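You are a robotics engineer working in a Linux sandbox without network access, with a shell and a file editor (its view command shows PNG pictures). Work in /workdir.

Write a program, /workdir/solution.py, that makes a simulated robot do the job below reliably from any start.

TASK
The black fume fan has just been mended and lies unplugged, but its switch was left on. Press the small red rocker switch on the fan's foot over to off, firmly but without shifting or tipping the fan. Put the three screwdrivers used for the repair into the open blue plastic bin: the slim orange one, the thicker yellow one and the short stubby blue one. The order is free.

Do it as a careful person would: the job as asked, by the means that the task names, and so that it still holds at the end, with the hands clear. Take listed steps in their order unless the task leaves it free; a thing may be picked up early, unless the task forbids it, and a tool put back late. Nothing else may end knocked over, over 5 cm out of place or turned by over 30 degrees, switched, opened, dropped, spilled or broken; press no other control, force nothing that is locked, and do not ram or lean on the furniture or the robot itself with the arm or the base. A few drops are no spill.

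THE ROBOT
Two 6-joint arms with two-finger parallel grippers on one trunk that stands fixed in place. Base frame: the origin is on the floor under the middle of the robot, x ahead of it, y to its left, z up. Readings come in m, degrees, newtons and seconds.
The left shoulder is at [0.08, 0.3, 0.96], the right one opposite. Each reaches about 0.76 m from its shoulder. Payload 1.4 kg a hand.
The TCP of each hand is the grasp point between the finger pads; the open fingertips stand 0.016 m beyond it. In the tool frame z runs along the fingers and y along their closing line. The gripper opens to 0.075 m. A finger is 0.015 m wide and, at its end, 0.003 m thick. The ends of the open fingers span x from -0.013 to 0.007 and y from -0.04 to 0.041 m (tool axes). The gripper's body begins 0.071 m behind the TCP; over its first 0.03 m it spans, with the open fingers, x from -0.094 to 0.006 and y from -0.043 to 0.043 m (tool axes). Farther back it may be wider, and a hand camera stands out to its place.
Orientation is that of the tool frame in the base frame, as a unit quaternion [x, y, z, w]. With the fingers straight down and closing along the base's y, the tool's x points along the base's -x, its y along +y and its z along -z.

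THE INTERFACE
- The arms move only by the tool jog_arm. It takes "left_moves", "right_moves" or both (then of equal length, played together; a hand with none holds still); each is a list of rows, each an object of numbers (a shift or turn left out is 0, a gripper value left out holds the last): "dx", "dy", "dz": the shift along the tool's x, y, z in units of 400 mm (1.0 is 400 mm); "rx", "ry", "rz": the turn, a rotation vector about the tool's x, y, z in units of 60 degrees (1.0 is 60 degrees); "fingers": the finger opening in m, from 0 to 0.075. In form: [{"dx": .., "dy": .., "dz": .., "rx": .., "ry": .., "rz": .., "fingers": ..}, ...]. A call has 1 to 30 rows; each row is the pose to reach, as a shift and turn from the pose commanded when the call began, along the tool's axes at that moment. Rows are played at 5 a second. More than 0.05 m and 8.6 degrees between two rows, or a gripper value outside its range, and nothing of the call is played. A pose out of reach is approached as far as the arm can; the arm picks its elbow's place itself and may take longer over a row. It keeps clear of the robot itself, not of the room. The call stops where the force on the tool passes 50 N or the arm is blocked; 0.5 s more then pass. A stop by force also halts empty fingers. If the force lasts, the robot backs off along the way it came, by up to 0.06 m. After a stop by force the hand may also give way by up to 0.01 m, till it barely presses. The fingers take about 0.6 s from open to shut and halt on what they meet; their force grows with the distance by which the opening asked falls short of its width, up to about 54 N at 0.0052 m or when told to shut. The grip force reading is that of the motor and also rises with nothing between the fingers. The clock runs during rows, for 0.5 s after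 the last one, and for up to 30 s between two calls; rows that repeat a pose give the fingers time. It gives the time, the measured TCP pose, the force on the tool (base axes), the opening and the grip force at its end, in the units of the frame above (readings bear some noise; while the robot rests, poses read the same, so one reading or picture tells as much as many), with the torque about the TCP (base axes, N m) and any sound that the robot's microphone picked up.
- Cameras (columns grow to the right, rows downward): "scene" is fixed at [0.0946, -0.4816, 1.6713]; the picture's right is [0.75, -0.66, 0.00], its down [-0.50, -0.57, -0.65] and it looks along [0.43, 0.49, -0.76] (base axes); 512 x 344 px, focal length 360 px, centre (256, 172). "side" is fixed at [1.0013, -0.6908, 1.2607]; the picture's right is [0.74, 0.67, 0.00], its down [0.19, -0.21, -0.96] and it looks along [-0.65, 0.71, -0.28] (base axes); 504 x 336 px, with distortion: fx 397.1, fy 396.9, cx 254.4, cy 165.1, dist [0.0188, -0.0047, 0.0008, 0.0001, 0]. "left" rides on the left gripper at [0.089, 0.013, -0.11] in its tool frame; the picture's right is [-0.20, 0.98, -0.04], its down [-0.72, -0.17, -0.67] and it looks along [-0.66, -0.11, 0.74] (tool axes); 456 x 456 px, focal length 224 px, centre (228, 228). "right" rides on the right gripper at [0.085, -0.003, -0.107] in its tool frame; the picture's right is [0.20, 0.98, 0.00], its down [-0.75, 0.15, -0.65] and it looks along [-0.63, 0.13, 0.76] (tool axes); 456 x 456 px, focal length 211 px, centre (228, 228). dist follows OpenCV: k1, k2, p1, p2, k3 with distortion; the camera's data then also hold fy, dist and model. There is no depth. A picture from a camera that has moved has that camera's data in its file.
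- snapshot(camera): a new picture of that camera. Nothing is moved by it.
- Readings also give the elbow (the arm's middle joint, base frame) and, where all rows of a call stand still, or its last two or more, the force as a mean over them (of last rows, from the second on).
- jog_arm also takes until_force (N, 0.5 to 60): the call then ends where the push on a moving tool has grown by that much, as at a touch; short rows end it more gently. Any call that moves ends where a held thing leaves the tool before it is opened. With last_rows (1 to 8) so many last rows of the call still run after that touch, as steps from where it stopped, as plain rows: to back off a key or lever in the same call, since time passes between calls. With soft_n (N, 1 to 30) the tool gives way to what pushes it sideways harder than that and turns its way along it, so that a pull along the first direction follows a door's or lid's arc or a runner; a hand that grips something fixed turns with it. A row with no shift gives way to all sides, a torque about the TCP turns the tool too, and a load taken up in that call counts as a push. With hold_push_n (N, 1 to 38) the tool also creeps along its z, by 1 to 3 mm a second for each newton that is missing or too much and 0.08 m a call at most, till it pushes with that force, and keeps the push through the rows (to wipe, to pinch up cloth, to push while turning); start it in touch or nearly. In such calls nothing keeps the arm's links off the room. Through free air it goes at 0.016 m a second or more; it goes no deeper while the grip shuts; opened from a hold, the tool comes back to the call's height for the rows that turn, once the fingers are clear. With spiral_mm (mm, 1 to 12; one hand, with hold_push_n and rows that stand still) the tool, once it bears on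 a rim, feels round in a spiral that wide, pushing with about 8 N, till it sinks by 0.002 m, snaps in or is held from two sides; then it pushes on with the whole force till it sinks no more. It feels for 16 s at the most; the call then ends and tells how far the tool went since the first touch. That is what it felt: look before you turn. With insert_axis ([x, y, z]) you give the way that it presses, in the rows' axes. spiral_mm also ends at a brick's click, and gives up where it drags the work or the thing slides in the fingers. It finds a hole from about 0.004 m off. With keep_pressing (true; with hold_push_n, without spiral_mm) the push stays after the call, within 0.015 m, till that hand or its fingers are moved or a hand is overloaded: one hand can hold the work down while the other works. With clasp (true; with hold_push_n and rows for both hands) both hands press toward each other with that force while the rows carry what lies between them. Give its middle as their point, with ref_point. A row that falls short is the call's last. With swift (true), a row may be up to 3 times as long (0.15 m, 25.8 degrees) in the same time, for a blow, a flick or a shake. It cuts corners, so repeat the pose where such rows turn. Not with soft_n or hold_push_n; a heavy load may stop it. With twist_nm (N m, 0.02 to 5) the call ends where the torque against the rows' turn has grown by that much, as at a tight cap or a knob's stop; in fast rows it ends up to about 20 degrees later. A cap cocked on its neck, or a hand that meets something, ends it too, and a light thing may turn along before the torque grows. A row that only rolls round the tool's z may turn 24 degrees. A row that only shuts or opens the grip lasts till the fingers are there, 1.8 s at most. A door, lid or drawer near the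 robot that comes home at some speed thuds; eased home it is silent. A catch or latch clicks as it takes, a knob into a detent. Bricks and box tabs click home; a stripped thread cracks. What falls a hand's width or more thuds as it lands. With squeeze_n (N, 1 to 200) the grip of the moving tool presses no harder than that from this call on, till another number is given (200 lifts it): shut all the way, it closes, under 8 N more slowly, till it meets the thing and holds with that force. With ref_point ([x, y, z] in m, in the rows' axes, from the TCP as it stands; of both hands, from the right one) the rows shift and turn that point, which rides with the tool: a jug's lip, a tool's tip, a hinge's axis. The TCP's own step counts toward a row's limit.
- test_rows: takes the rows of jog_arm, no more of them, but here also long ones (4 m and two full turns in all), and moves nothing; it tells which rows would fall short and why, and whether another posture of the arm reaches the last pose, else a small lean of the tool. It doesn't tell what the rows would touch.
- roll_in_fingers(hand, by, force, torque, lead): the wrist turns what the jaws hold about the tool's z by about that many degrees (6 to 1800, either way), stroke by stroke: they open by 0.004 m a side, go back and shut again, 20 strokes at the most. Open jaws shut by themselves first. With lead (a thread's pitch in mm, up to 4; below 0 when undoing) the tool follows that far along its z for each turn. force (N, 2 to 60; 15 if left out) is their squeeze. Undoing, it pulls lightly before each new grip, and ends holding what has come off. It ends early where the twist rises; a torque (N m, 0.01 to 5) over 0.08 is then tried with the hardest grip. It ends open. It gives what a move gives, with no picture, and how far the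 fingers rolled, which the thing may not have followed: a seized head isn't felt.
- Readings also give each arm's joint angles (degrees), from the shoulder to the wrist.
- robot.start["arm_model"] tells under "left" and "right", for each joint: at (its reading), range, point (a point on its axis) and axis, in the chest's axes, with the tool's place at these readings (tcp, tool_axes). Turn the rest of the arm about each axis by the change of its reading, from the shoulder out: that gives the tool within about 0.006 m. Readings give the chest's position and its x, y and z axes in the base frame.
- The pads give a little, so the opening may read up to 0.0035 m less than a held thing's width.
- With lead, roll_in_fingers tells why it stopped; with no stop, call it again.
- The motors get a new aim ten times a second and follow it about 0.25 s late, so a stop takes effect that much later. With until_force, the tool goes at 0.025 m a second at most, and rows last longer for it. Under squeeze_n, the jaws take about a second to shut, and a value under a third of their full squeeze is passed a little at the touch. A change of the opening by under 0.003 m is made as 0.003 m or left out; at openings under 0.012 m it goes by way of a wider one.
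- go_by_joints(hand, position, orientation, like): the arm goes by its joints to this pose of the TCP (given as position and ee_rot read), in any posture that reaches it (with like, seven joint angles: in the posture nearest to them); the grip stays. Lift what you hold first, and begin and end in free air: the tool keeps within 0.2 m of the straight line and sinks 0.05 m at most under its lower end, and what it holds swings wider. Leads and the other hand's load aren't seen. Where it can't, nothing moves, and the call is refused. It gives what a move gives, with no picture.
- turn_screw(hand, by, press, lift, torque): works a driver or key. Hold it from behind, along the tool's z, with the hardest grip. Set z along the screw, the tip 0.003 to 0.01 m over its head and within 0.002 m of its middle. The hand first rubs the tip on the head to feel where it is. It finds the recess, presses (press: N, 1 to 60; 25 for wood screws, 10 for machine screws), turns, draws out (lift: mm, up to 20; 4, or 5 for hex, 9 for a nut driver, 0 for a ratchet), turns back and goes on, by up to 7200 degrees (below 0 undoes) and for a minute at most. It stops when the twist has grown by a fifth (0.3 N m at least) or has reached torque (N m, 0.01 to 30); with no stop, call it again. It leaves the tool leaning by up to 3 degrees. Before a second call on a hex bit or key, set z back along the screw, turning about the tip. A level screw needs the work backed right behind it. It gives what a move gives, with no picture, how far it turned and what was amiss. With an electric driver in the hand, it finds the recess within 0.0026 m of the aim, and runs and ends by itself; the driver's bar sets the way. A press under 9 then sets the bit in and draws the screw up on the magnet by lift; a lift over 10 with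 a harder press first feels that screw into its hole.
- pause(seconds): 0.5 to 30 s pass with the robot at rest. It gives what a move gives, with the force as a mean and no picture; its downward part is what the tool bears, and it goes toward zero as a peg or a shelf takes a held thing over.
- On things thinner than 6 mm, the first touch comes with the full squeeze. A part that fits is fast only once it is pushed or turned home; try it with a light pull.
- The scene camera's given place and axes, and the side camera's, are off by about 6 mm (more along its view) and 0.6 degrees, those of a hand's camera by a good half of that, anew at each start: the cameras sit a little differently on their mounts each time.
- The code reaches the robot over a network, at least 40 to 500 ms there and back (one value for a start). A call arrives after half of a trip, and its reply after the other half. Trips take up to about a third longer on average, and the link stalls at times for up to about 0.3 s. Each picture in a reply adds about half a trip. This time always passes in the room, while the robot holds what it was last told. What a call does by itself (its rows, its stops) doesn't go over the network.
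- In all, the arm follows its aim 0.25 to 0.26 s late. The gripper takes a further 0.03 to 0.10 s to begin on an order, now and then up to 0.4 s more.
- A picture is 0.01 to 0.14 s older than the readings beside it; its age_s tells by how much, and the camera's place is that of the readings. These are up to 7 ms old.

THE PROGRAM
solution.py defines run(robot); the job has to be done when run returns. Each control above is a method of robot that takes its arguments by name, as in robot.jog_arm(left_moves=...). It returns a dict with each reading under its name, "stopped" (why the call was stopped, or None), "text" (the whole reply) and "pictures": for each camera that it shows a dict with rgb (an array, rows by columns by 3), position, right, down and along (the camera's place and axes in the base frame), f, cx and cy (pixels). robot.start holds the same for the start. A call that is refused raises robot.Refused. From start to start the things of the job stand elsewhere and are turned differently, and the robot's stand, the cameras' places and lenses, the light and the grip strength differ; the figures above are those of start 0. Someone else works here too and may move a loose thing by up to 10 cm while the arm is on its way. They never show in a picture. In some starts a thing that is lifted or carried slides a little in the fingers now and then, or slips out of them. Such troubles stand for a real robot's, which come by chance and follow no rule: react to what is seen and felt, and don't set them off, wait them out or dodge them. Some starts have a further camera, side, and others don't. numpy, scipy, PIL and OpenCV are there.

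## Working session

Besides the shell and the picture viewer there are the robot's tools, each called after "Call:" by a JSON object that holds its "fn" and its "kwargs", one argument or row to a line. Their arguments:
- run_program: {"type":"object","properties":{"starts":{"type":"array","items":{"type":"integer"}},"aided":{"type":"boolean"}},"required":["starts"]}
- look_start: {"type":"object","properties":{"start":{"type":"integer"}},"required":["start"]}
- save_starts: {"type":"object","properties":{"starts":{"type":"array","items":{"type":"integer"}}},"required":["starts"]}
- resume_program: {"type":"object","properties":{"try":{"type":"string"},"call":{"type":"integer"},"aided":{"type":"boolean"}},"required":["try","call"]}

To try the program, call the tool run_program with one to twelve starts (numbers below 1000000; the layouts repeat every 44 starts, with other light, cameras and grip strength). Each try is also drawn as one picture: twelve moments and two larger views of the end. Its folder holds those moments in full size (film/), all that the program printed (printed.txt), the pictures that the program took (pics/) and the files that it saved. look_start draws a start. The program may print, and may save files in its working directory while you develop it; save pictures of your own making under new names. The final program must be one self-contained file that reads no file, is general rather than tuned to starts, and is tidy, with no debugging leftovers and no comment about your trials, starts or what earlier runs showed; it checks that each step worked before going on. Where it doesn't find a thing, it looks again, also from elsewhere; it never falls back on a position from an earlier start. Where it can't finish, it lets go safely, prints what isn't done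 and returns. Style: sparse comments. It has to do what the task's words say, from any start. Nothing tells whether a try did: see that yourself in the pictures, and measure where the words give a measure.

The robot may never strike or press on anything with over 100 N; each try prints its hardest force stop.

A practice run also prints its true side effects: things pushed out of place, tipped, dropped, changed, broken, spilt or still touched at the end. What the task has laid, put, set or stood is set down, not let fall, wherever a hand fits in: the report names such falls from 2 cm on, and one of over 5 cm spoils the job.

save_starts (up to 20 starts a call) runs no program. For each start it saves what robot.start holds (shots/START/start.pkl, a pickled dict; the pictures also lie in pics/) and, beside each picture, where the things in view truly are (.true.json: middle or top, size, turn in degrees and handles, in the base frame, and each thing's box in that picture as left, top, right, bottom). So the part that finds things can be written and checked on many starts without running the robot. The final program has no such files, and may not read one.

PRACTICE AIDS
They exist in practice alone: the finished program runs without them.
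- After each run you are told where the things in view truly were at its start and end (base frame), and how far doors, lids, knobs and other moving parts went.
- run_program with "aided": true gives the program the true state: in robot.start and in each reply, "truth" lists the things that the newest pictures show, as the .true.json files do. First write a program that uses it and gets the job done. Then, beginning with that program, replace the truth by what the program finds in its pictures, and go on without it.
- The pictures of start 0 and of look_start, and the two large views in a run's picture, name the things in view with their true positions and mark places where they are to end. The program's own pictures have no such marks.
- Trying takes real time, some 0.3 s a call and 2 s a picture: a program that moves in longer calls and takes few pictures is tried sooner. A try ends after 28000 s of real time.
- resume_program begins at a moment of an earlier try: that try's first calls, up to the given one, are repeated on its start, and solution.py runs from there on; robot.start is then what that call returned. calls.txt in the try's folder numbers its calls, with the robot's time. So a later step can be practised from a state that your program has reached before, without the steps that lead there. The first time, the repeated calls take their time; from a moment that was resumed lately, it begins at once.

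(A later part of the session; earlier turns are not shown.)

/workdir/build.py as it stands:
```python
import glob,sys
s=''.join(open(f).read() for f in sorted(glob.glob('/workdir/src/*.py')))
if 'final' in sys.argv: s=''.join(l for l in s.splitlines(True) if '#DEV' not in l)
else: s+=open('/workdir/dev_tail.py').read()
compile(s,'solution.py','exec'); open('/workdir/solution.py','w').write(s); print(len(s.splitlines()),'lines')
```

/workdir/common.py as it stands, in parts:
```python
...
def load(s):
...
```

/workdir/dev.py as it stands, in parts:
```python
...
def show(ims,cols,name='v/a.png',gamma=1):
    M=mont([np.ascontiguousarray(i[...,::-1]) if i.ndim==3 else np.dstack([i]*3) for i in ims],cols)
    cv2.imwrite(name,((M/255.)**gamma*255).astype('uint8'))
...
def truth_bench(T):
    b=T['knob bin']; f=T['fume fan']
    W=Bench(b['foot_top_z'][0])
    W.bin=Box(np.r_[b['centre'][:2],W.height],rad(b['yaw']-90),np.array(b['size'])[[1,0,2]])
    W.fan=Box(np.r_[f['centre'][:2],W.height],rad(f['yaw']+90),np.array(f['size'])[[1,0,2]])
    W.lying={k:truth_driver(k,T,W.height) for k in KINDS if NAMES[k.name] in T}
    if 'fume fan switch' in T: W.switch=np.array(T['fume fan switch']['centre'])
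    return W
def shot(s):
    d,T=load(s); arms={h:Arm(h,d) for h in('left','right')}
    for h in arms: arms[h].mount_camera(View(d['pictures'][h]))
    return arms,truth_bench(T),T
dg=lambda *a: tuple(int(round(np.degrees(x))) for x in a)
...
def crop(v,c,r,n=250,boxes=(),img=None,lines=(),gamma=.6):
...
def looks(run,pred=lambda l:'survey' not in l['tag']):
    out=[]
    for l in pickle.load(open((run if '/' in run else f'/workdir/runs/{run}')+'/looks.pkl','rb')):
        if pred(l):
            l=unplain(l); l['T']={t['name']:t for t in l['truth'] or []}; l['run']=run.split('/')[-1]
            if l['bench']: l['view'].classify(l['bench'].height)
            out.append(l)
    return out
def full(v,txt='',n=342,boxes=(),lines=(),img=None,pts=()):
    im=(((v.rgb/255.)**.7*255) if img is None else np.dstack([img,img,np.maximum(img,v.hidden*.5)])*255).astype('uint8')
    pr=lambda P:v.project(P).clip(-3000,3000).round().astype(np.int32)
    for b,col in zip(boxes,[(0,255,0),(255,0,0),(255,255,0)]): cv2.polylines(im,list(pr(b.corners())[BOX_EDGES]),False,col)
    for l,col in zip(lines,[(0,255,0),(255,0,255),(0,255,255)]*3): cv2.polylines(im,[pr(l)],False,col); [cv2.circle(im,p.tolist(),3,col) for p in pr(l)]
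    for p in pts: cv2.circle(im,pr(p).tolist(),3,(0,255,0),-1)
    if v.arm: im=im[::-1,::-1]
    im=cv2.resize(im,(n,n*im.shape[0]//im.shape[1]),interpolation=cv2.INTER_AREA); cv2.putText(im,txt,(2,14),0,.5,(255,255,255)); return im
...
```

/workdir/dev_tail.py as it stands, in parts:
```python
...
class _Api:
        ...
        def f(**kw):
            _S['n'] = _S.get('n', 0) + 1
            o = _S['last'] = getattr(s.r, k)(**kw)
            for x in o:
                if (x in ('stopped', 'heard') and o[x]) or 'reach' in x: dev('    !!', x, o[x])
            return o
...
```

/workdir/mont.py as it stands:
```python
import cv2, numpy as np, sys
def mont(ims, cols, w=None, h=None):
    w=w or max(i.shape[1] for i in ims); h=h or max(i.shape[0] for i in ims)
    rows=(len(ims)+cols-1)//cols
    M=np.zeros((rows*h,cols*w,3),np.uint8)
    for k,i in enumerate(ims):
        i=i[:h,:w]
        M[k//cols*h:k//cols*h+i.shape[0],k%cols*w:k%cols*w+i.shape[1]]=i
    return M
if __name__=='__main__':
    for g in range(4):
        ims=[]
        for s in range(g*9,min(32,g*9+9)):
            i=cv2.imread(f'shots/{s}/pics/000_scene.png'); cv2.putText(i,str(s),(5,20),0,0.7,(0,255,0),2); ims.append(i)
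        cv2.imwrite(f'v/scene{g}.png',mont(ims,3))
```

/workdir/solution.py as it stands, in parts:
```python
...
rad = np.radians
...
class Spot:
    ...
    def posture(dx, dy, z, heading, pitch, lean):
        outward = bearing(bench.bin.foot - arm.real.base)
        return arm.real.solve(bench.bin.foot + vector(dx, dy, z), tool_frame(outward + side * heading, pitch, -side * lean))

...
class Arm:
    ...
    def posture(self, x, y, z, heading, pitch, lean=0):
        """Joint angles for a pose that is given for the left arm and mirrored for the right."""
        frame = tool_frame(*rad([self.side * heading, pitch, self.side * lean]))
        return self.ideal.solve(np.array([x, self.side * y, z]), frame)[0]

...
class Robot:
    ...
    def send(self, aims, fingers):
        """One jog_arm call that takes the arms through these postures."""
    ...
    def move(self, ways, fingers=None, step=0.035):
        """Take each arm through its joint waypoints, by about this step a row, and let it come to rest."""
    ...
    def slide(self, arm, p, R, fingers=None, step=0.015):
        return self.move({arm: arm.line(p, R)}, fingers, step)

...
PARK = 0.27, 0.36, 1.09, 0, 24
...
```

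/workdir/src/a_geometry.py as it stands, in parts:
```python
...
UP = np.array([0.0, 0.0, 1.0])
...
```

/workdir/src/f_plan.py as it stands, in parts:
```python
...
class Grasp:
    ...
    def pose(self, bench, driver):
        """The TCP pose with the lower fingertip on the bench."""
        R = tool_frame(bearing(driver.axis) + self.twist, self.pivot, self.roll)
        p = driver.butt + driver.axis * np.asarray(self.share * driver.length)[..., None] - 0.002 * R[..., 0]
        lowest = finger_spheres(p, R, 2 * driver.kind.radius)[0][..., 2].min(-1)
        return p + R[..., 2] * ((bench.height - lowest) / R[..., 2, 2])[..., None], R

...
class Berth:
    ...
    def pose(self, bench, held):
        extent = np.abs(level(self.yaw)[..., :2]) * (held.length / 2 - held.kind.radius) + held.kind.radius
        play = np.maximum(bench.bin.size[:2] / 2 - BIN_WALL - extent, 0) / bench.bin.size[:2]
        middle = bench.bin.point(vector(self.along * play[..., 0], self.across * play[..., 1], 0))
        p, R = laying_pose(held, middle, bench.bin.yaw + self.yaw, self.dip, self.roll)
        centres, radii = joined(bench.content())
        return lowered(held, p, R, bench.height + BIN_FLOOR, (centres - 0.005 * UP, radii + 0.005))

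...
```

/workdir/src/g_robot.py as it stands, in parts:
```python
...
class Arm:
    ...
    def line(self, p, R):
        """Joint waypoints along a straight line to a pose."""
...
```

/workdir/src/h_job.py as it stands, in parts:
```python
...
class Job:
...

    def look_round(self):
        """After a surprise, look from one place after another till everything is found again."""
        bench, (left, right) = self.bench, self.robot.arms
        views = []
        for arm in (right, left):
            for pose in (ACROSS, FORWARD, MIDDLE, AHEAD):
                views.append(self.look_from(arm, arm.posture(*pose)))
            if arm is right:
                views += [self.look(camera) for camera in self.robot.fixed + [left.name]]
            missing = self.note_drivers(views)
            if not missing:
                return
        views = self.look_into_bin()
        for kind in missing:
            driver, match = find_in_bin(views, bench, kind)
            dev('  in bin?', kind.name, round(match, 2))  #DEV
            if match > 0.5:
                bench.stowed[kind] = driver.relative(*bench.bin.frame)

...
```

View /workdir/v/a.png

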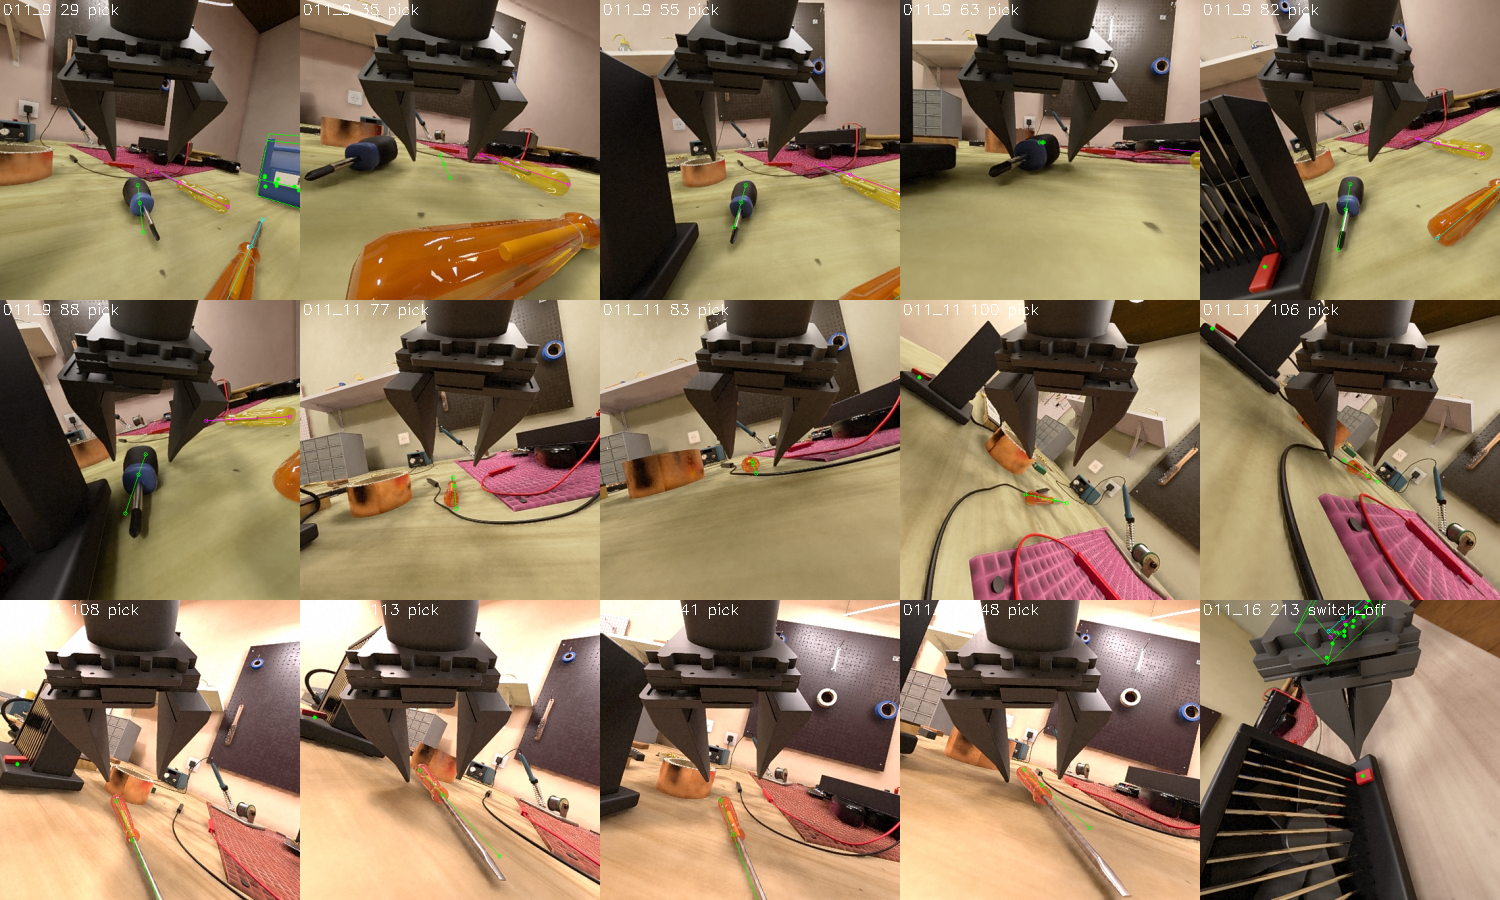

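```bash
cd /workdir && export OMP_NUM_THREADS=1 && cat > t13.py <<'E'
from dev import *
ims=[]
for run in sys.argv[1:]:
  for l in looks(run.replace('_','_start'),lambda l:'switch' in l['tag'] and 'look_round' not in l['tag']):
    v=l['view']; B=l['bench']; t=l['T'].get('fume fan switch'); f=l['T'].get('fume fan')
    if not v.arm: continue
    print(l['n'],'est',B.switch*1e3,round(B.height*1e3),dg(B.fan.yaw),'tip',(v.tcp+v.tool@(0.003,0,.016))*1e3,t and {k:t[k] for k in t if k not in('name','box')},f and (f['centre'],f['yaw']+90,f['size'],f['foot_top_z']))
    ims.append(crop(v,B.switch+.008*UP,.04,370))
show(ims,min(4,len(ims)))
E
python t13.py 011_16; cat runs/011_start16/printed.txt | tail -20
```

```text
210 est [600.9 163.8 868. ] 840 (1,) tip [552.  122.8 928. ] {'centre': [0.605, 0.163, 0.873], 'handles': [[0.598, 0.163, 0.874], [0.61, 0.164, 0.877]], 'moves': 'turns', 'axis': [0.02, -1.0, 0.0], 'pivot': [0.605, 0.163, 0.871], 'now': 12.0, 'shut_open': [-12.0, 12.0]} ([0.638, 0.216, 0.921], 1.0, [0.166, 0.094, 0.15], [0.846, 0.996])
213 est [600.9 163.8 868. ] 840 (1,) tip [587.5 156.4 893.2] {'centre': [0.605, 0.163, 0.873], 'handles': [[0.598, 0.163, 0.874], [0.61, 0.164, 0.877]], 'moves': 'turns', 'axis': [0.02, -1.0, 0.0], 'pivot': [0.605, 0.163, 0.871], 'now': 12.0, 'shut_open': [-12.0, 12.0]} ([0.638, 0.216, 0.921], 1.0, [0.166, 0.094, 0.15], [0.846, 0.996])
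221 est [600.9 163.8 868. ] 840 (1,) tip [596.8 154.4 886.8] {'centre': [0.605, 0.163, 0.873], 'handles': [[0.598, 0.163, 0.874], [0.611, 0.163, 0.877]], 'moves': 'turns', 'axis': [0.03, -1.0, 0.0], 'pivot': [0.605, 0.163, 0.871], 'now': 12.0, 'shut_open': [-12.0, 12.0]} ([0.639, 0.216, 0.921], 2.0, [0.166, 0.094, 0.15], [0.846, 0.996])
231 est [600.9 163.8 868. ] 840 (1,) tip [595.3 155.1 882.5] {'centre': [0.608, 0.163, 0.873], 'handles': [[0.601, 0.162, 0.874], [0.614, 0.163, 0.877]], 'moves': 'turns', 'axis': [0.05, -1.0, 0.0], 'pivot': [0.608, 0.163, 0.871], 'now': 12.0, 'shut_open': [-12.0, 12.0]} ([0.64, 0.216, 0.921], 3.0, [0.166, 0.094, 0.15], [0.846, 0.996])
240 est [600.9 163.8 868. ] 840 (1,) tip [591.6 159.6 883.8] {'centre': [0.608, 0.163, 0.873], 'handles': [[0.601, 0.162, 0.874], [0.614, 0.163, 0.877]], 'moves': 'turns', 'axis': [0.05, -1.0, 0.0], 'pivot': [0.608, 0.163, 0.871], 'now': 11.9, 'shut_open': [-12.0, 12.0]} ([0.64, 0.216, 0.921], 3.0, [0.166, 0.094, 0.15], [0.846, 0.996])
252 est [600.9 163.8 868. ] 840 (1,) tip [591.2 156.  884.5] {'centre': [0.611, 0.162, 0.873], 'handles': [[0.604, 0.161, 0.874], [0.617, 0.162, 0.877]], 'moves': 'turns', 'axis': [0.07, -1.0, 0.0], 'pivot': [0.611, 0.162, 0.871], 'now': 11.9, 'shut_open': [-12.0, 12.0]} ([0.642, 0.216, 0.921], 4.0, [0.166, 0.094, 0.15], [0.846, 0.996])
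```

View /workdir/v/a.png

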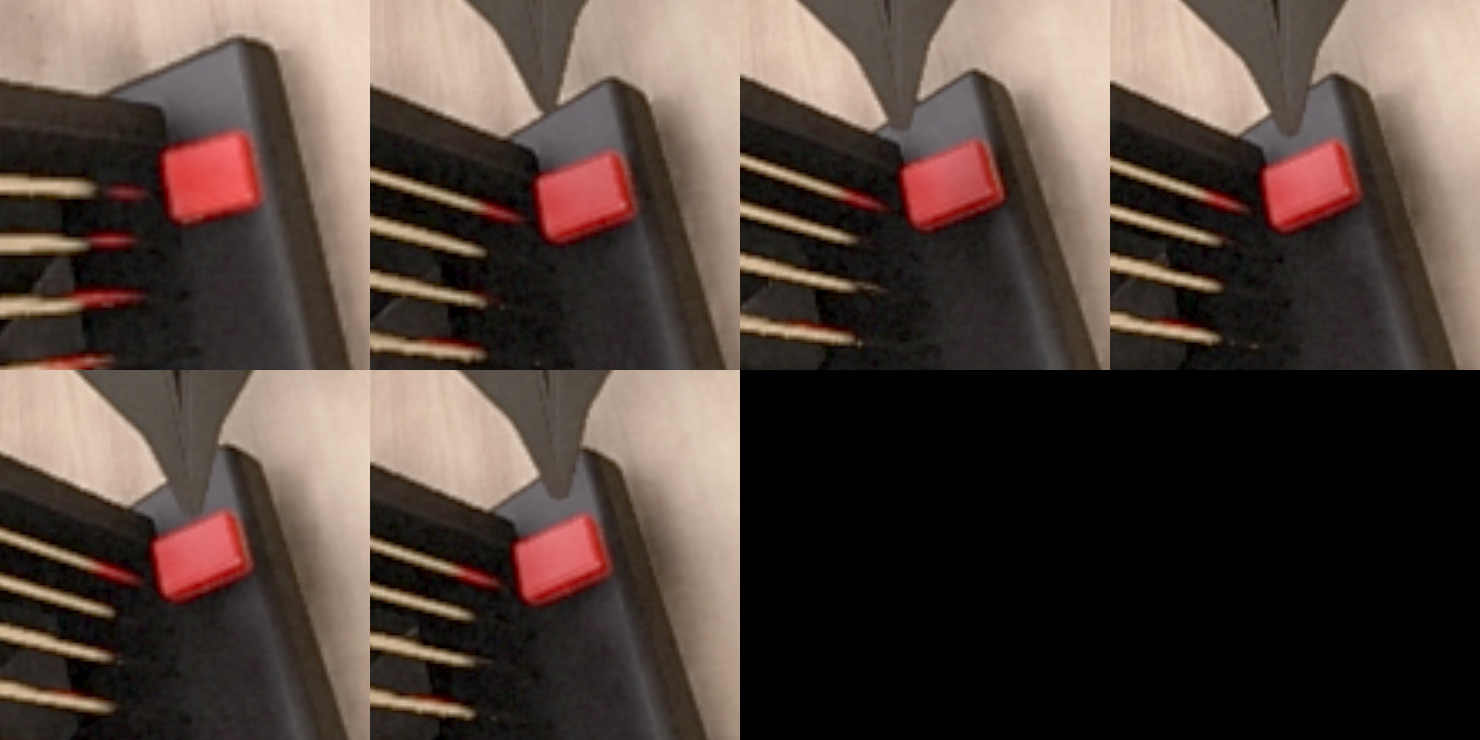

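```bash
cd /workdir && cat > exp1.py <<'E'


import pickle
def run(api):
    robot = Robot(api); rng = np.random.default_rng(1); L = []
    left, right = robot.arms
    robot.move({a: a.posture(*PARK) for a in robot.arms}, 0)
    for poses in (((0.55, 0.2, 1.1, -90, 0, 35), (0.5, 0.25, 1.12, 0, 30)),):
        base = {a: a.posture(*p) for a, p in zip(robot.arms, poses)}
        robot.move(base)
        for k in range(50):
            amp = rad(rng.choice([0.4, 1, 2.5]))
            before = {a: (a.aim.copy(), a.joints.copy()) for a in robot.arms}
            aims = {a: base[a] + np.clip(a.aim - base[a] + amp * rng.normal(size=6), -rad(3), rad(3)) for a in robot.arms}
            n = int(rng.choice([1, 4]))
            robot.send({a: np.vstack([np.linspace(a.aim, aims[a], n + 1)[1:], aims[a], aims[a]]) for a in robot.arms}, None)
            L.append([(*before[a], a.aim.copy(), a.joints.copy(), np.full(6, n)) for a in robot.arms])
    pickle.dump(np.array(L), open('play.pkl', 'wb'))
E
python build.py final && cat exp1.py >> solution.py
```

```text
1465 lines
```

Call:
{"fn": "run_program", "kwargs": {
  "starts": [16,1,11,3],
  "aided": true
}}

```text
start 16: the program crashed; ended at 6 s after 2 calls; force stops 0; side effects: none; picture: runs/012_start16/film.png
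truly, at the start (base frame, m): fume fan switch middle [0.605, 0.163, 0.873], turned to 12.0 degrees (shut -12.0, open 12.0); fume fan middle [0.638, 0.216, 0.921], turned -89.0 degrees; flat screwdriver middle [0.656, 0.0, 0.853], turned 169.0 degrees; knob bin middle [0.551, -0.341, 0.906], turned -107.0 degrees; stubby screwdriver middle [0.515, 0.117, 0.862], turned -165.0 degrees; cross-head screwdriver middle [0.693, -0.068, 0.86], turned 2.0 degrees; barrel knob middle [0.468, -0.352, 0.857], turned -13.0 degrees; skirted knob middle [0.482, -0.324, 0.857], turned -60.0 degrees; dome knob middle [0.5, -0.285, 0.86], turned -107.0 degrees; dome knob middle [0.511, -0.365, 0.86], turned 128.0 degrees; barrel knob middle [0.528, -0.335, 0.857], turned 81.0 degrees; skirted knob middle [0.536, -0.299, 0.857], turned 34.0 degrees; fan rotor middle [0.638, 0.216, 0.928], turned to 0.0 degrees (shut 0.0, open 360.0); skirted knob middle [0.556, -0.381, 0.857], turned -91.0 degrees; barrel knob middle [0.57, -0.311, 0.857], turned 175.0 degrees; fume fan cord middle [0.662, 0.312, 0.879]
truly, at the end (base frame, m): fume fan switch middle [0.605, 0.163, 0.873], turned to 12.0 degrees (shut -12.0, open 12.0); fume fan middle [0.638, 0.216, 0.921], turned -89.0 degrees; flat screwdriver middle [0.656, 0.0, 0.853], turned 169.0 degrees; knob bin middle [0.551, -0.341, 0.906], turned -107.0 degrees; stubby screwdriver middle [0.515, 0.117, 0.862], turned -165.0 degrees; cross-head screwdriver middle [0.693, -0.068, 0.86], turned 2.0 degrees; fan rotor middle [0.638, 0.216, 0.928], turned to 0.0 degrees (shut 0.0, open 360.0); barrel knob middle [0.468, -0.352, 0.857], turned -13.0 degrees; skirted knob middle [0.482, -0.324, 0.857], turned -60.0 degrees; dome knob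 middle [0.5, -0.285, 0.86], turned -107.0 degrees; dome knob middle [0.511, -0.365, 0.86], turned 128.0 degrees; fume fan cord middle [0.662, 0.312, 0.879]; barrel knob middle [0.528, -0.335, 0.857], turned 81.0 degrees; skirted knob middle [0.536, -0.299, 0.857], turned 34.0 degrees; fume fan plug middle [0.663, 0.357, 0.865], turned -87.0 degrees; dome knob middle [0.569, -0.344, 0.86], turned -138.0 degrees
truly, parts that move: fume fan switch turns from -12 (shut) to 12 (open) degrees: 12 at the start, 12 to 12 on the way, 12 at the end; fan rotor turns from 0 (shut) to 360 (open) degrees: 0 at the start, 0 to 0 on the way, 0 at the end
Traceback (most recent call last):
  File "solution.py", line 1475, in run
    robot.move(base)
    ~~~~~~~~~~^^^^^^
  File "solution.py", line 1200, in move
    raise Failed(f"the arm stopped short ({reply['stopped'] or 'out of reach'})")
<run_path>.Failed: the arm stopped short (out of reach)

start 1: the program crashed; ended at 5 s after 2 calls; force stops 0; side effects: none; picture: runs/012_start1/film.png
truly, at the start (base frame, m): fume fan switch middle [0.517, 0.278, 0.883], turned to 12.0 degrees (shut -12.0, open 12.0); fume fan middle [0.543, 0.335, 0.933], turned -79.0 degrees; flat screwdriver middle [0.667, 0.081, 0.863], turned 75.0 degrees; knob bin middle [0.599, -0.205, 0.918], turned 161.0 degrees; stubby screwdriver middle [0.567, 0.038, 0.871], turned 85.0 degrees; cross-head screwdriver middle [0.683, -0.017, 0.87], turned 5.0 degrees; fan rotor middle [0.543, 0.335, 0.94], turned to -0.0 degrees (shut 0.0, open 360.0); fume fan cord middle [0.602, 0.388, 0.922]; fume fan plug middle [0.619, 0.417, 0.876], turned -81.0 degrees; bass neck middle [0.696, 0.729, 0.876], turned -85.0 degrees
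truly, at the end (base frame, m): fume fan switch middle [0.517, 0.278, 0.883], turned to 12.0 degrees (shut -12.0, open 12.0); fume fan middle [0.543, 0.335, 0.933], turned -79.0 degrees; flat screwdriver middle [0.667, 0.081, 0.863], turned 75.0 degrees; knob bin middle [0.599, -0.205, 0.918], turned 161.0 degrees; stubby screwdriver middle [0.567, 0.038, 0.871], turned 85.0 degrees; cross-head screwdriver middle [0.683, -0.017, 0.87], turned 5.0 degrees; fan rotor middle [0.543, 0.335, 0.94], turned to -0.0 degrees (shut 0.0, open 360.0); fume fan cord middle [0.602, 0.388, 0.922]; fume fan plug middle [0.619, 0.417, 0.876], turned -81.0 degrees; barrel knob middle [0.627, -0.225, 0.866], turned 83.0 degrees; skirted knob middle [0.64, -0.193, 0.867], turned -58.0 degrees; roll of copper tape middle [0.758, 0.244, 0.88], turned -131.0 degrees; dome knob middle [0.655, -0.158, 0.869], turned 161.0 degrees
truly, parts that move: fume fan switch turns from -12 (shut) to 12 (open) degrees: 12 at the start, 12 to 12 on the way, 12 at the end; fan rotor turns from 0 (shut) to 360 (open) degrees: -0 at the start, -0 to -0 on the way, -0 at the end
Traceback (most recent call last):
  File "solution.py", line 1475, in run
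    robot.move(base)
    ~~~~~~~~~~^^^^^^
  File "solution.py", line 1200, in move
    raise Failed(f"the arm stopped short ({reply['stopped'] or 'out of reach'})")
<run_path>.Failed: the arm stopped short (out of reach)

start 11: the program crashed; ended at 5 s after 2 calls; force stops 0; side effects: none; picture: runs/012_start11/film.png
truly, at the start (base frame, m): fume fan switch middle [0.573, 0.146, 0.783], turned to 12.0 degrees (shut -12.0, open 12.0); fume fan middle [0.607, 0.191, 0.831], turned -88.0 degrees; flat screwdriver middle [0.787, 0.003, 0.763], turned 10.0 degrees; knob bin middle [0.58, -0.38, 0.811], turned -3.0 degrees; stubby screwdriver middle [0.512, 0.052, 0.771], turned 33.0 degrees; cross-head screwdriver middle [0.634, -0.096, 0.767], turned 2.0 degrees; barrel knob middle [0.547, -0.368, 0.766], turned -81.0 degrees; skirted knob middle [0.544, -0.403, 0.766], turned 138.0 degrees; dome knob middle [0.579, -0.362, 0.769], turned -34.0 degrees; dome knob middle [0.539, -0.44, 0.769], turned -3.0 degrees; barrel knob middle [0.58, -0.402, 0.766], turned -175.0 degrees; fan rotor middle [0.607, 0.191, 0.838], turned to 0.0 degrees (shut 0.0, open 360.0); fume fan plug middle [0.622, 0.315, 0.777], turned -89.0 degrees; dome knob middle [0.612, -0.412, 0.769], turned -128.0 degrees; fume fan cord middle [0.653, 0.247, 0.799]; black test lead middle [0.75, -0.154, 0.784]
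truly, at the end (base frame, m): fume fan switch middle [0.573, 0.146, 0.783], turned to 12.0 degrees (shut -12.0, open 12.0); fume fan middle [0.607, 0.191, 0.831], turned -88.0 degrees; flat screwdriver middle [0.787, 0.003, 0.763], turned 10.0 degrees; knob bin middle [0.58, -0.38, 0.811], turned -3.0 degrees; stubby screwdriver middle [0.512, 0.052, 0.771], turned 33.0 degrees; cross-head screwdriver middle [0.634, -0.096, 0.767], turned 2.0 degrees; fan rotor middle [0.607, 0.191, 0.838], turned to 0.0 degrees (shut 0.0, open 360.0); fume fan plug middle [0.622, 0.315, 0.777], turned -89.0 degrees; fume fan cord middle [0.653, 0.247, 0.799]; barrel knob middle [0.547, -0.368, 0.766], turned -81.0 degrees; skirted knob middle [0.544, -0.403, 0.766], turned 138.0 degrees; dome knob middle [0.579, -0.362, 0.769], turned -34.0 degrees; dome knob middle [0.539, -0.44, 0.769], turned -3.0 degrees; barrel knob middle [0.58, -0.402, 0.766], turned -175.0 degrees; skirted knob middle [0.616, -0.365, 0.766], turned 13.0 degrees; skirted knob middle [0.58, -0.448, 0.766], turned 44.0 degrees
truly, parts that move: fume fan switch turns from -12 (shut) to 12 (open) degrees: 12 at the start, 12 to 12 on the way, 12 at the end; fan rotor turns from 0 (shut) to 360 (open) degrees: 0 at the start, 0 to 0 on the way, 0 at the end
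Traceback (most recent call last):
  File "solution.py", line 1475, in run
    robot.move(base)
    ~~~~~~~~~~^^^^^^
  File "solution.py", line 1200, in move
    raise Failed(f"the arm stopped short ({reply['stopped'] or 'out of reach'})")
<run_path>.Failed: the arm stopped short (out of reach)

start 3: the program crashed; ended at 5 s after 2 calls; force stops 0; side effects: none; picture: runs/012_start3/film.png
truly, at the start (base frame, m): fume fan switch middle [0.564, 0.163, 0.824], turned to 12.0 degrees (shut -12.0, open 12.0); fume fan middle [0.606, 0.204, 0.87], turned -101.0 degrees; flat screwdriver middle [0.734, 0.055, 0.805], turned 58.0 degrees; knob bin middle [0.548, -0.244, 0.856], turned -179.0 degrees; stubby screwdriver middle [0.51, -0.003, 0.813], turned 112.0 degrees; cross-head screwdriver middle [0.673, -0.08, 0.812], turned 0.0 degrees; barrel knob middle [0.514, -0.174, 0.808], turned -85.0 degrees; skirted knob middle [0.543, -0.178, 0.809], turned -132.0 degrees; fan rotor middle [0.606, 0.204, 0.876], turned to 0.0 degrees (shut 0.0, open 360.0); dome knob middle [0.584, -0.183, 0.811], turned -179.0 degrees; fume fan cord middle [0.649, 0.298, 0.822]; fume fan plug middle [0.654, 0.336, 0.816], turned -88.0 degrees; roll of copper tape middle [0.766, 0.198, 0.823], turned -90.0 degrees; black test lead middle [0.779, -0.11, 0.831]; red test lead middle [0.81, -0.175, 0.841]
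truly, at the end (base frame, m): fume fan switch middle [0.564, 0.163, 0.824], turned to 12.0 degrees (shut -12.0, open 12.0); fume fan middle [0.606, 0.204, 0.87], turned -101.0 degrees; flat screwdriver middle [0.734, 0.055, 0.805], turned 58.0 degrees; knob bin middle [0.548, -0.244, 0.856], turned -179.0 degrees; stubby screwdriver middle [0.51, -0.003, 0.813], turned 112.0 degrees; cross-head screwdriver middle [0.673, -0.08, 0.812], turned 0.0 degrees; fan rotor middle [0.606, 0.204, 0.876], turned to 0.0 degrees (shut 0.0, open 360.0); fume fan cord middle [0.649, 0.298, 0.822]; fume fan plug middle [0.654, 0.336, 0.816], turned -88.0 degrees; dome knob middle [0.55, -0.261, 0.811], turned 150.0 degrees; barrel knob middle [0.546, -0.222, 0.808], turned 9.0 degrees; barrel knob middle [0.581, -0.253, 0.808], turned 103.0 degrees; skirted knob middle [0.543, -0.178, 0.809], turned -132.0 degrees; skirted knob middle [0.582, -0.219, 0.809], turned -38.0 degrees; dome knob middle [0.584, -0.183, 0.811], turned -179.0 degrees; roll of copper tape middle [0.766, 0.198, 0.823], turned -90.0 degrees
truly, parts that move: fume fan switch turns from -12 (shut) to 12 (open) degrees: 12 at the start, 12 to 12 on the way, 12 at the end; fan rotor turns from 0 (shut) to 360 (open) degrees: 0 at the start, 0 to 0 on the way, 0 at the end
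Traceback (most recent call last):
  File "solution.py", line 1475, in run
    robot.move(base)
    ~~~~~~~~~~^^^^^^
  File "solution.py", line 1200, in move
    raise Failed(f"the arm stopped short ({reply['stopped'] or 'out of reach'})")
<run_path>.Failed: the arm stopped short (out of reach)
```

```bash
cd /workdir && sed -i 's/((0.55, 0.2, 1.1, -90, 0, 35), (0.5, 0.25, 1.12, 0, 30))/((0.44, 0.16, 1.08, -95, 5, 42), (0.45, 0.28, 1.08, 0, 42))/' exp1.py && python build.py final && cat exp1.py >> solution.py
```

```text
1465 lines
```

Call:
{"fn": "run_program", "kwargs": {
  "starts": [16,11,3],
  "aided": true
}}

```text
start 16: the program ran to its end; ended at 95 s after 52 calls; force stops 0; side effects: none; picture: runs/013_start16/film.png
truly, at the start (base frame, m): fume fan switch middle [0.605, 0.163, 0.873], turned to 12.0 degrees (shut -12.0, open 12.0); fume fan middle [0.638, 0.216, 0.921], turned -89.0 degrees; flat screwdriver middle [0.656, 0.0, 0.853], turned 169.0 degrees; knob bin middle [0.551, -0.341, 0.906], turned -107.0 degrees; stubby screwdriver middle [0.515, 0.117, 0.862], turned -165.0 degrees; cross-head screwdriver middle [0.693, -0.068, 0.86], turned 2.0 degrees; barrel knob middle [0.468, -0.352, 0.857], turned -13.0 degrees; skirted knob middle [0.482, -0.324, 0.857], turned -60.0 degrees; dome knob middle [0.5, -0.285, 0.86], turned -107.0 degrees; dome knob middle [0.511, -0.365, 0.86], turned 128.0 degrees; barrel knob middle [0.528, -0.335, 0.857], turned 81.0 degrees; skirted knob middle [0.536, -0.299, 0.857], turned 34.0 degrees; fan rotor middle [0.638, 0.216, 0.928], turned to 0.0 degrees (shut 0.0, open 360.0); skirted knob middle [0.556, -0.381, 0.857], turned -91.0 degrees; barrel knob middle [0.57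, -0.311, 0.857], turned 175.0 degrees; fume fan cord middle [0.662, 0.312, 0.879]
truly, at the end (base frame, m): fume fan switch middle [0.605, 0.163, 0.873], turned to 12.0 degrees (shut -12.0, open 12.0); fume fan middle [0.638, 0.216, 0.921], turned -89.0 degrees; flat screwdriver middle [0.656, 0.0, 0.853], turned 169.0 degrees; knob bin middle [0.551, -0.341, 0.906], turned -107.0 degrees; stubby screwdriver middle [0.515, 0.117, 0.862], turned -165.0 degrees; cross-head screwdriver middle [0.693, -0.068, 0.86], turned 2.0 degrees; dome knob middle [0.5, -0.285, 0.86], turned -107.0 degrees; skirted knob middle [0.482, -0.324, 0.857], turned -60.0 degrees; fan rotor middle [0.638, 0.216, 0.928], turned to 0.0 degrees (shut 0.0, open 360.0); barrel knob middle [0.468, -0.352, 0.857], turned -13.0 degrees; skirted knob middle [0.536, -0.299, 0.857], turned 34.0 degrees; barrel knob middle [0.528, -0.335, 0.857], turned 81.0 degrees; dome knob middle [0.511, -0.365, 0.86], turned 128.0 degrees; barrel knob middle [0.57, -0.311, 0.857], turned 175.0 degrees; dome knob middle [0.569, -0.344, 0.86], turned -138.0 degrees; skirted knob middle [0.556, -0.381, 0.857], turned -91.0 degrees
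truly, parts that move: fume fan switch turns from -12 (shut) to 12 (open) degrees: 12 at the start, 12 to 12 on the way, 12 at the end; fan rotor turns from 0 (shut) to 360 (open) degrees: 0 at the start, 0 to 0 on the way, 0 at the end

start 11: the program ran to its end; ended at 92 s after 52 calls; force stops 0; side effects: none; picture: runs/013_start11/film.png
truly, at the start (base frame, m): fume fan switch middle [0.573, 0.146, 0.783], turned to 12.0 degrees (shut -12.0, open 12.0); fume fan middle [0.607, 0.191, 0.831], turned -88.0 degrees; flat screwdriver middle [0.787, 0.003, 0.763], turned 10.0 degrees; knob bin middle [0.58, -0.38, 0.811], turned -3.0 degrees; stubby screwdriver middle [0.512, 0.052, 0.771], turned 33.0 degrees; cross-head screwdriver middle [0.634, -0.096, 0.767], turned 2.0 degrees; barrel knob middle [0.547, -0.368, 0.766], turned -81.0 degrees; skirted knob middle [0.544, -0.403, 0.766], turned 138.0 degrees; dome knob middle [0.579, -0.362, 0.769], turned -34.0 degrees; dome knob middle [0.539, -0.44, 0.769], turned -3.0 degrees; barrel knob middle [0.58, -0.402, 0.766], turned -175.0 degrees; fan rotor middle [0.607, 0.191, 0.838], turned to 0.0 degrees (shut 0.0, open 360.0); fume fan plug middle [0.622, 0.315, 0.777], turned -89.0 degrees; dome knob middle [0.612, -0.412, 0.769], turned -128.0 degrees; fume fan cord middle [0.653, 0.247, 0.799]; black test lead middle [0.75, -0.154, 0.784]
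truly, at the end (base frame, m): fume fan middle [0.607, 0.191, 0.831], turned -88.0 degrees; flat screwdriver middle [0.787, 0.003, 0.763], turned 10.0 degrees; knob bin middle [0.58, -0.38, 0.811], turned -3.0 degrees; stubby screwdriver middle [0.512, 0.052, 0.771], turned 33.0 degrees; cross-head screwdriver middle [0.634, -0.096, 0.767], turned 2.0 degrees; fan rotor middle [0.607, 0.191, 0.838], turned to 0.0 degrees (shut 0.0, open 360.0); barrel knob middle [0.547, -0.368, 0.766], turned -81.0 degrees; dome knob middle [0.579, -0.362, 0.769], turned -34.0 degrees; skirted knob middle [0.544, -0.403, 0.766], turned 138.0 degrees; fume fan cord middle [0.653, 0.247, 0.799]; barrel knob middle [0.58, -0.402, 0.766], turned -175.0 degrees; skirted knob middle [0.616, -0.365, 0.766], turned 13.0 degrees; dome knob middle [0.539, -0.44, 0.769], turned -3.0 degrees; fume fan plug middle [0.622, 0.315, 0.777], turned -89.0 degrees; dome knob middle [0.612, -0.412, 0.769], turned -128.0 degrees; barrel knob middle [0.609, -0.454, 0.766], turned 91.0 degrees
truly, parts that move: fume fan switch turns from -12 (shut) to 12 (open) degrees: 12 at the start, 12 to 12 on the way, 12 at the end; fan rotor turns from 0 (shut) to 360 (open) degrees: 0 at the start, 0 to 0 on the way, 0 at the end

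start 3: the program ran to its end; ended at 87 s after 52 calls; force stops 0; side effects: none; picture: runs/013_start3/film.png
truly, at the start (base frame, m): fume fan switch middle [0.564, 0.163, 0.824], turned to 12.0 degrees (shut -12.0, open 12.0); fume fan middle [0.606, 0.204, 0.87], turned -101.0 degrees; flat screwdriver middle [0.734, 0.055, 0.805], turned 58.0 degrees; knob bin middle [0.548, -0.244, 0.856], turned -179.0 degrees; stubby screwdriver middle [0.51, -0.003, 0.813], turned 112.0 degrees; cross-head screwdriver middle [0.673, -0.08, 0.812], turned 0.0 degrees; barrel knob middle [0.514, -0.174, 0.808], turned -85.0 degrees; skirted knob middle [0.543, -0.178, 0.809], turned -132.0 degrees; fan rotor middle [0.606, 0.204, 0.876], turned to 0.0 degrees (shut 0.0, open 360.0); dome knob middle [0.584, -0.183, 0.811], turned -179.0 degrees; fume fan cord middle [0.649, 0.298, 0.822]; fume fan plug middle [0.654, 0.336, 0.816], turned -88.0 degrees; roll of copper tape middle [0.766, 0.198, 0.823], turned -90.0 degrees; black test lead middle [0.779, -0.11, 0.831]; red test lead middle [0.81, -0.175, 0.841]
truly, at the end (base frame, m): fume fan switch middle [0.564, 0.163, 0.824], turned to 12.0 degrees (shut -12.0, open 12.0); fume fan middle [0.606, 0.204, 0.87], turned -101.0 degrees; flat screwdriver middle [0.734, 0.055, 0.805], turned 58.0 degrees; knob bin middle [0.548, -0.244, 0.856], turned -179.0 degrees; stubby screwdriver middle [0.51, -0.003, 0.813], turned 112.0 degrees; cross-head screwdriver middle [0.673, -0.08, 0.812], turned 0.0 degrees; fan rotor middle [0.606, 0.204, 0.876], turned to 0.0 degrees (shut 0.0, open 360.0); barrel knob middle [0.581, -0.253, 0.808], turned 103.0 degrees; fume fan cord middle [0.649,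 0.298, 0.822]; fume fan plug middle [0.654, 0.336, 0.816], turned -88.0 degrees; roll of copper tape middle [0.766, 0.198, 0.823], turned -90.0 degrees
truly, parts that move: fume fan switch turns from -12 (shut) to 12 (open) degrees: 12 at the start, 12 to 12 on the way, 12 at the end; fan rotor turns from 0 (shut) to 360 (open) degrees: 0 at the start, 0 to 0 on the way, 0 at the end
```

```bash
cd /workdir && export OMP_NUM_THREADS=1 && cat > t14.py <<'E'
from dev import *
ims=[]
for s in (16,11,3):
    L=np.degrees(pickle.load(open(f'runs/013_start{s}/play.pkl','rb')))
    for j in range(6):
        im=np.full((200,220,3),255,np.uint8); cv2.line(im,(110,0),(110,200),(180,)*3); cv2.line(im,(0,100),(220,100),(180,)*3)
        for y in(-1,-.5,.5,1): cv2.line(im,(0,int(100-y*70)),(220,int(100-y*70)),(230,)*3)
        for a,col in((0,(255,0,0)),(1,(0,0,255))):
            for a0,q0,a1,q1,n in L[:,a,:,j]:
                cv2.circle(im,(int(110+(a1-q0)*35),int(100-(a1-q1)*70)),2,col,-1 if n>100 else 1)
        cv2.putText(im,f'{s} j{j}',(2,12),0,.45,(0,0,0)); ims.append(im)
show(ims,6)
E
python t14.py
```

```text
(no output)
```

View /workdir/v/a.png

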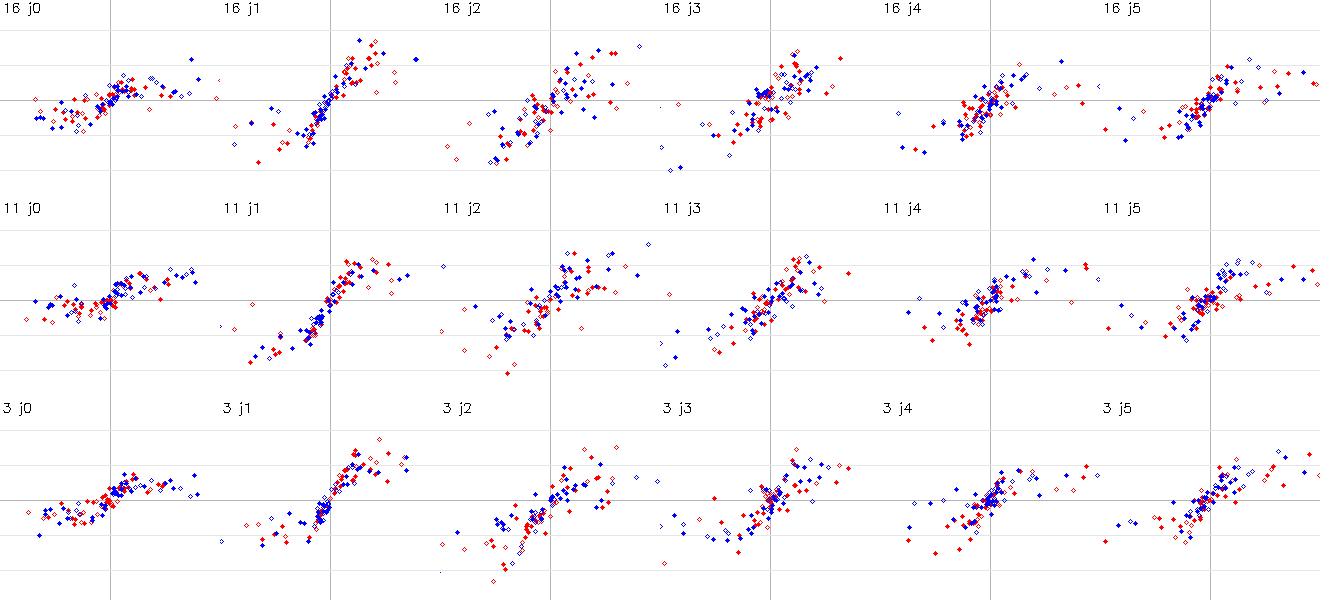

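```bash
cd /workdir && sed -n 1,6p runs/013_start3/calls.txt | cut -c1-300; sed -i 's/robot.send({a: np.vstack/r, _ = robot.send({a: np.vstack/; s/np.full(6, n)) for/np.full(6, n), np.r_[a.force, r[a.name + "_torque"]]) for/; s/range(50)/range(60)/' exp1.py && python build.py final && cat exp1.py >> solution.py
```

```text
1 2.6 s jog_arm
2 6.5 s jog_arm
3 8.3 s jog_arm
4 10.2 s jog_arm
5 12.0 s jog_arm
6 13.8 s jog_arm
1465 lines
```

Call:
{"fn": "run_program", "kwargs": {
  "starts": [1],
  "aided": true
}}

```text
start 1: the program ran to its end; ended at 102 s after 62 calls; force stops 0; side effects: none; picture: runs/014_start1/film.png
truly, at the start (base frame, m): fume fan switch middle [0.517, 0.278, 0.883], turned to 12.0 degrees (shut -12.0, open 12.0); fume fan middle [0.543, 0.335, 0.933], turned -79.0 degrees; flat screwdriver middle [0.667, 0.081, 0.863], turned 75.0 degrees; knob bin middle [0.599, -0.205, 0.918], turned 161.0 degrees; stubby screwdriver middle [0.567, 0.038, 0.871], turned 85.0 degrees; cross-head screwdriver middle [0.683, -0.017, 0.87], turned 5.0 degrees; fan rotor middle [0.543, 0.335, 0.94], turned to -0.0 degrees (shut 0.0, open 360.0); fume fan cord middle [0.602, 0.388, 0.922]; fume fan plug middle [0.619, 0.417, 0.876], turned -81.0 degrees; bass neck middle [0.696, 0.729, 0.876], turned -85.0 degrees
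truly, at the end (base frame, m): fume fan switch middle [0.517, 0.278, 0.883], turned to 12.0 degrees (shut -12.0, open 12.0); fume fan middle [0.543, 0.335, 0.933], turned -79.0 degrees; flat screwdriver middle [0.667, 0.081, 0.863], turned 75.0 degrees; knob bin middle [0.599, -0.205, 0.918], turned 161.0 degrees; stubby screwdriver middle [0.567, 0.038, 0.871], turned 85.0 degrees; cross-head screwdriver middle [0.683, -0.017, 0.87], turned 5.0 degrees; fan rotor middle [0.543, 0.335, 0.94], turned to -0.0 degrees (shut 0.0, open 360.0); barrel knob middle [0.627, -0.225, 0.866], turned 83.0 degrees; fume fan cord middle [0.602, 0.388, 0.922]; dome knob middle [0.655, -0.158, 0.869], turned 161.0 degrees; fume fan plug middle [0.619, 0.417, 0.876], turned -81.0 degrees; roll of copper tape middle [0.758, 0.244, 0.88], turned -131.0 degrees
truly, parts that move: fume fan switch turns from -12 (shut) to 12 (open) degrees: 12 at the start, 12 to 12 on the way, 12 at the end; fan rotor turns from 0 (shut) to 360 (open) degrees: -0 at the start, -0 to -0 on the way, -0 at the end
```

```bash
cd /workdir && export OMP_NUM_THREADS=1 && cat > t15.py <<'E'
from dev import *
np.set_printoptions(precision=2)
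arms,W,T=shot(1); L=pickle.load(open('runs/014_start1/play.pkl','rb'))
def jac(k,q):
    p,R=k.pose(q); P,Rs=k.pose(q+1e-5*np.eye(6)); return np.c_[P-p,Rot.from_matrix(Rs@R.T).as_rotvec()].T/1e-5
for i,a in enumerate(arms.values()):
    tau=np.array([jac(a.ideal,l[3]).T@l[5] for l in L[:,i]]); e=L[:,i,2]-L[:,i,3]
    for j in range(6):
        c=np.polyfit(e[:,j],tau[:,j],1); print(a.name,j,c,round(np.std(tau[:,j]-np.polyval(c,e[:,j])),3),round(np.std(tau[:,j]),3))
E
python t15.py
```

```text
left 0 [-45.13   0.04] 0.274 0.31
left 1 [-8.14  0.16] 0.488 0.491
left 2 [-118.66    0.18] 0.686 1.01
left 3 [-6.14  0.12] 0.655 0.655
left 4 [-4.39 -0.02] 0.119 0.12
left 5 [-0.92 -0.02] 0.12 0.12
right 0 [-56.48   0.05] 0.169 0.263
right 1 [-15.8    0.14] 0.488 0.498
right 2 [-86.79   0.24] 0.763 0.914
right 3 [-18.7    0.07] 0.588 0.599
right 4 [-2.13  0.02] 0.111 0.111
right 5 [-3.05  0.  ] 0.044 0.045
```

```bash
cd /workdir && cat > exp2.py <<'E'


import pickle
def run(api):
    robot = Robot(api); L = []
    a = robot.left; h = 0.755
    robot.move({a: a.posture(*PARK) for a in robot.arms}, 0)
    for pose in ((-100, 5, 38), (-20, 42, 0), (-60, 30, 30)):
        base = a.posture(0.47, 0.17, h + 0.05, *pose)
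        robot.move({a: a.posture(0.45, 0.17, h + 0.2, *pose)}); robot.move({a: base})
        p, R = a.real.pose(base)
        for d in (0.045, 0.055, 0.065, 0.075, 0.085, 0.095, 0.075, 0.055, 0):
            r = robot.slide(a, p - d * UP, R)
            L.append((a.aim.copy(), a.joints.copy(), np.r_[a.force, r['left_torque']]))
    pickle.dump(np.array(L), open('play.pkl', 'wb'))
E
python build.py final && cat exp2.py >> solution.py
```

```text
1465 lines
```

Call:
{"fn": "run_program", "kwargs": {
  "starts": [11],
  "aided": true
}}

```text
start 11: the program crashed; ended at 16 s after 8 calls; force stops 1, the hardest at 59 N; side effects: none; picture: runs/015_start11/film.png
truly, at the start (base frame, m): fume fan switch middle [0.573, 0.146, 0.783], turned to 12.0 degrees (shut -12.0, open 12.0); fume fan middle [0.607, 0.191, 0.831], turned -88.0 degrees; flat screwdriver middle [0.787, 0.003, 0.763], turned 10.0 degrees; knob bin middle [0.58, -0.38, 0.811], turned -3.0 degrees; stubby screwdriver middle [0.512, 0.052, 0.771], turned 33.0 degrees; cross-head screwdriver middle [0.634, -0.096, 0.767], turned 2.0 degrees; barrel knob middle [0.547, -0.368, 0.766], turned -81.0 degrees; skirted knob middle [0.544, -0.403, 0.766], turned 138.0 degrees; dome knob middle [0.579, -0.362, 0.769], turned -34.0 degrees; dome knob middle [0.539, -0.44, 0.769], turned -3.0 degrees; barrel knob middle [0.58, -0.402, 0.766], turned -175.0 degrees; fan rotor middle [0.607, 0.191, 0.838], turned to 0.0 degrees (shut 0.0, open 360.0); fume fan plug middle [0.622, 0.315, 0.777], turned -89.0 degrees; dome knob middle [0.612, -0.412, 0.769], turned -128.0 degrees; fume fan cord middle [0.653, 0.247, 0.799]; black test lead middle [0.75, -0.154, 0.784]
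truly, at the end (base frame, m): fume fan switch middle [0.573, 0.146, 0.783], turned to 12.0 degrees (shut -12.0, open 12.0); fume fan middle [0.607, 0.191, 0.831], turned -88.0 degrees; flat screwdriver middle [0.787, 0.003, 0.763], turned 10.0 degrees; knob bin middle [0.58, -0.38, 0.811], turned -3.0 degrees; stubby screwdriver middle [0.512, 0.052, 0.771], turned 33.0 degrees; cross-head screwdriver middle [0.634, -0.096, 0.767], turned 2.0 degrees; fan rotor middle [0.607, 0.191, 0.838], turned to 0.0 degrees (shut 0.0, open 360.0); fume fan cord middle [0.653, 0.247, 0.799]; fume fan plug middle [0.622, 0.315, 0.777], turned -89.0 degrees; roll of copper tape middle [0.745, 0.114, 0.778], turned -76.0 degrees; black test probe middle [0.841, 0.065, 0.761], turned 36.0 degrees; spare pickup middle [0.821, 0.333, 0.764], turned -28.0 degrees; preamp battery middle [0.882, 0.189, 0.765], turned -176.0 degrees; neck screw middle [0.823, 0.403, 0.76], turned 2.0 degrees; barrel knob middle [0.547, -0.368, 0.766], turned -81.0 degrees; skirted knob middle [0.544, -0.403, 0.766], turned 138.0 degrees
truly, parts that move: fume fan switch turns from -12 (shut) to 12 (open) degrees: 12 at the start, 12 to 12 on the way, 12 at the end; fan rotor turns from 0 (shut) to 360 (open) degrees: 0 at the start, 0 to 0 on the way, 0 at the end
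Traceback (most recent call last):
  File "solution.py", line 1478, in run
    r = robot.slide(a, p - d * UP, R)
  File "solution.py", line 1204, in slide
    return self.move({arm: arm.line(p, R)}, fingers, step)
           ~~~~~~~~~^^^^^^^^^^^^^^^^^^^^^^^^^^^^^^^^^^^^^^
  File "solution.py", line 1200, in move
    raise Failed(f"the arm stopped short ({reply['stopped'] or 'out of reach'})")
<run_path>.Failed: the arm stopped short (stopped in row 2 (left hand): the force on the tool passed its limit at 59 N (the readings are from after the stop); the commanded pose is now the measured one)
```

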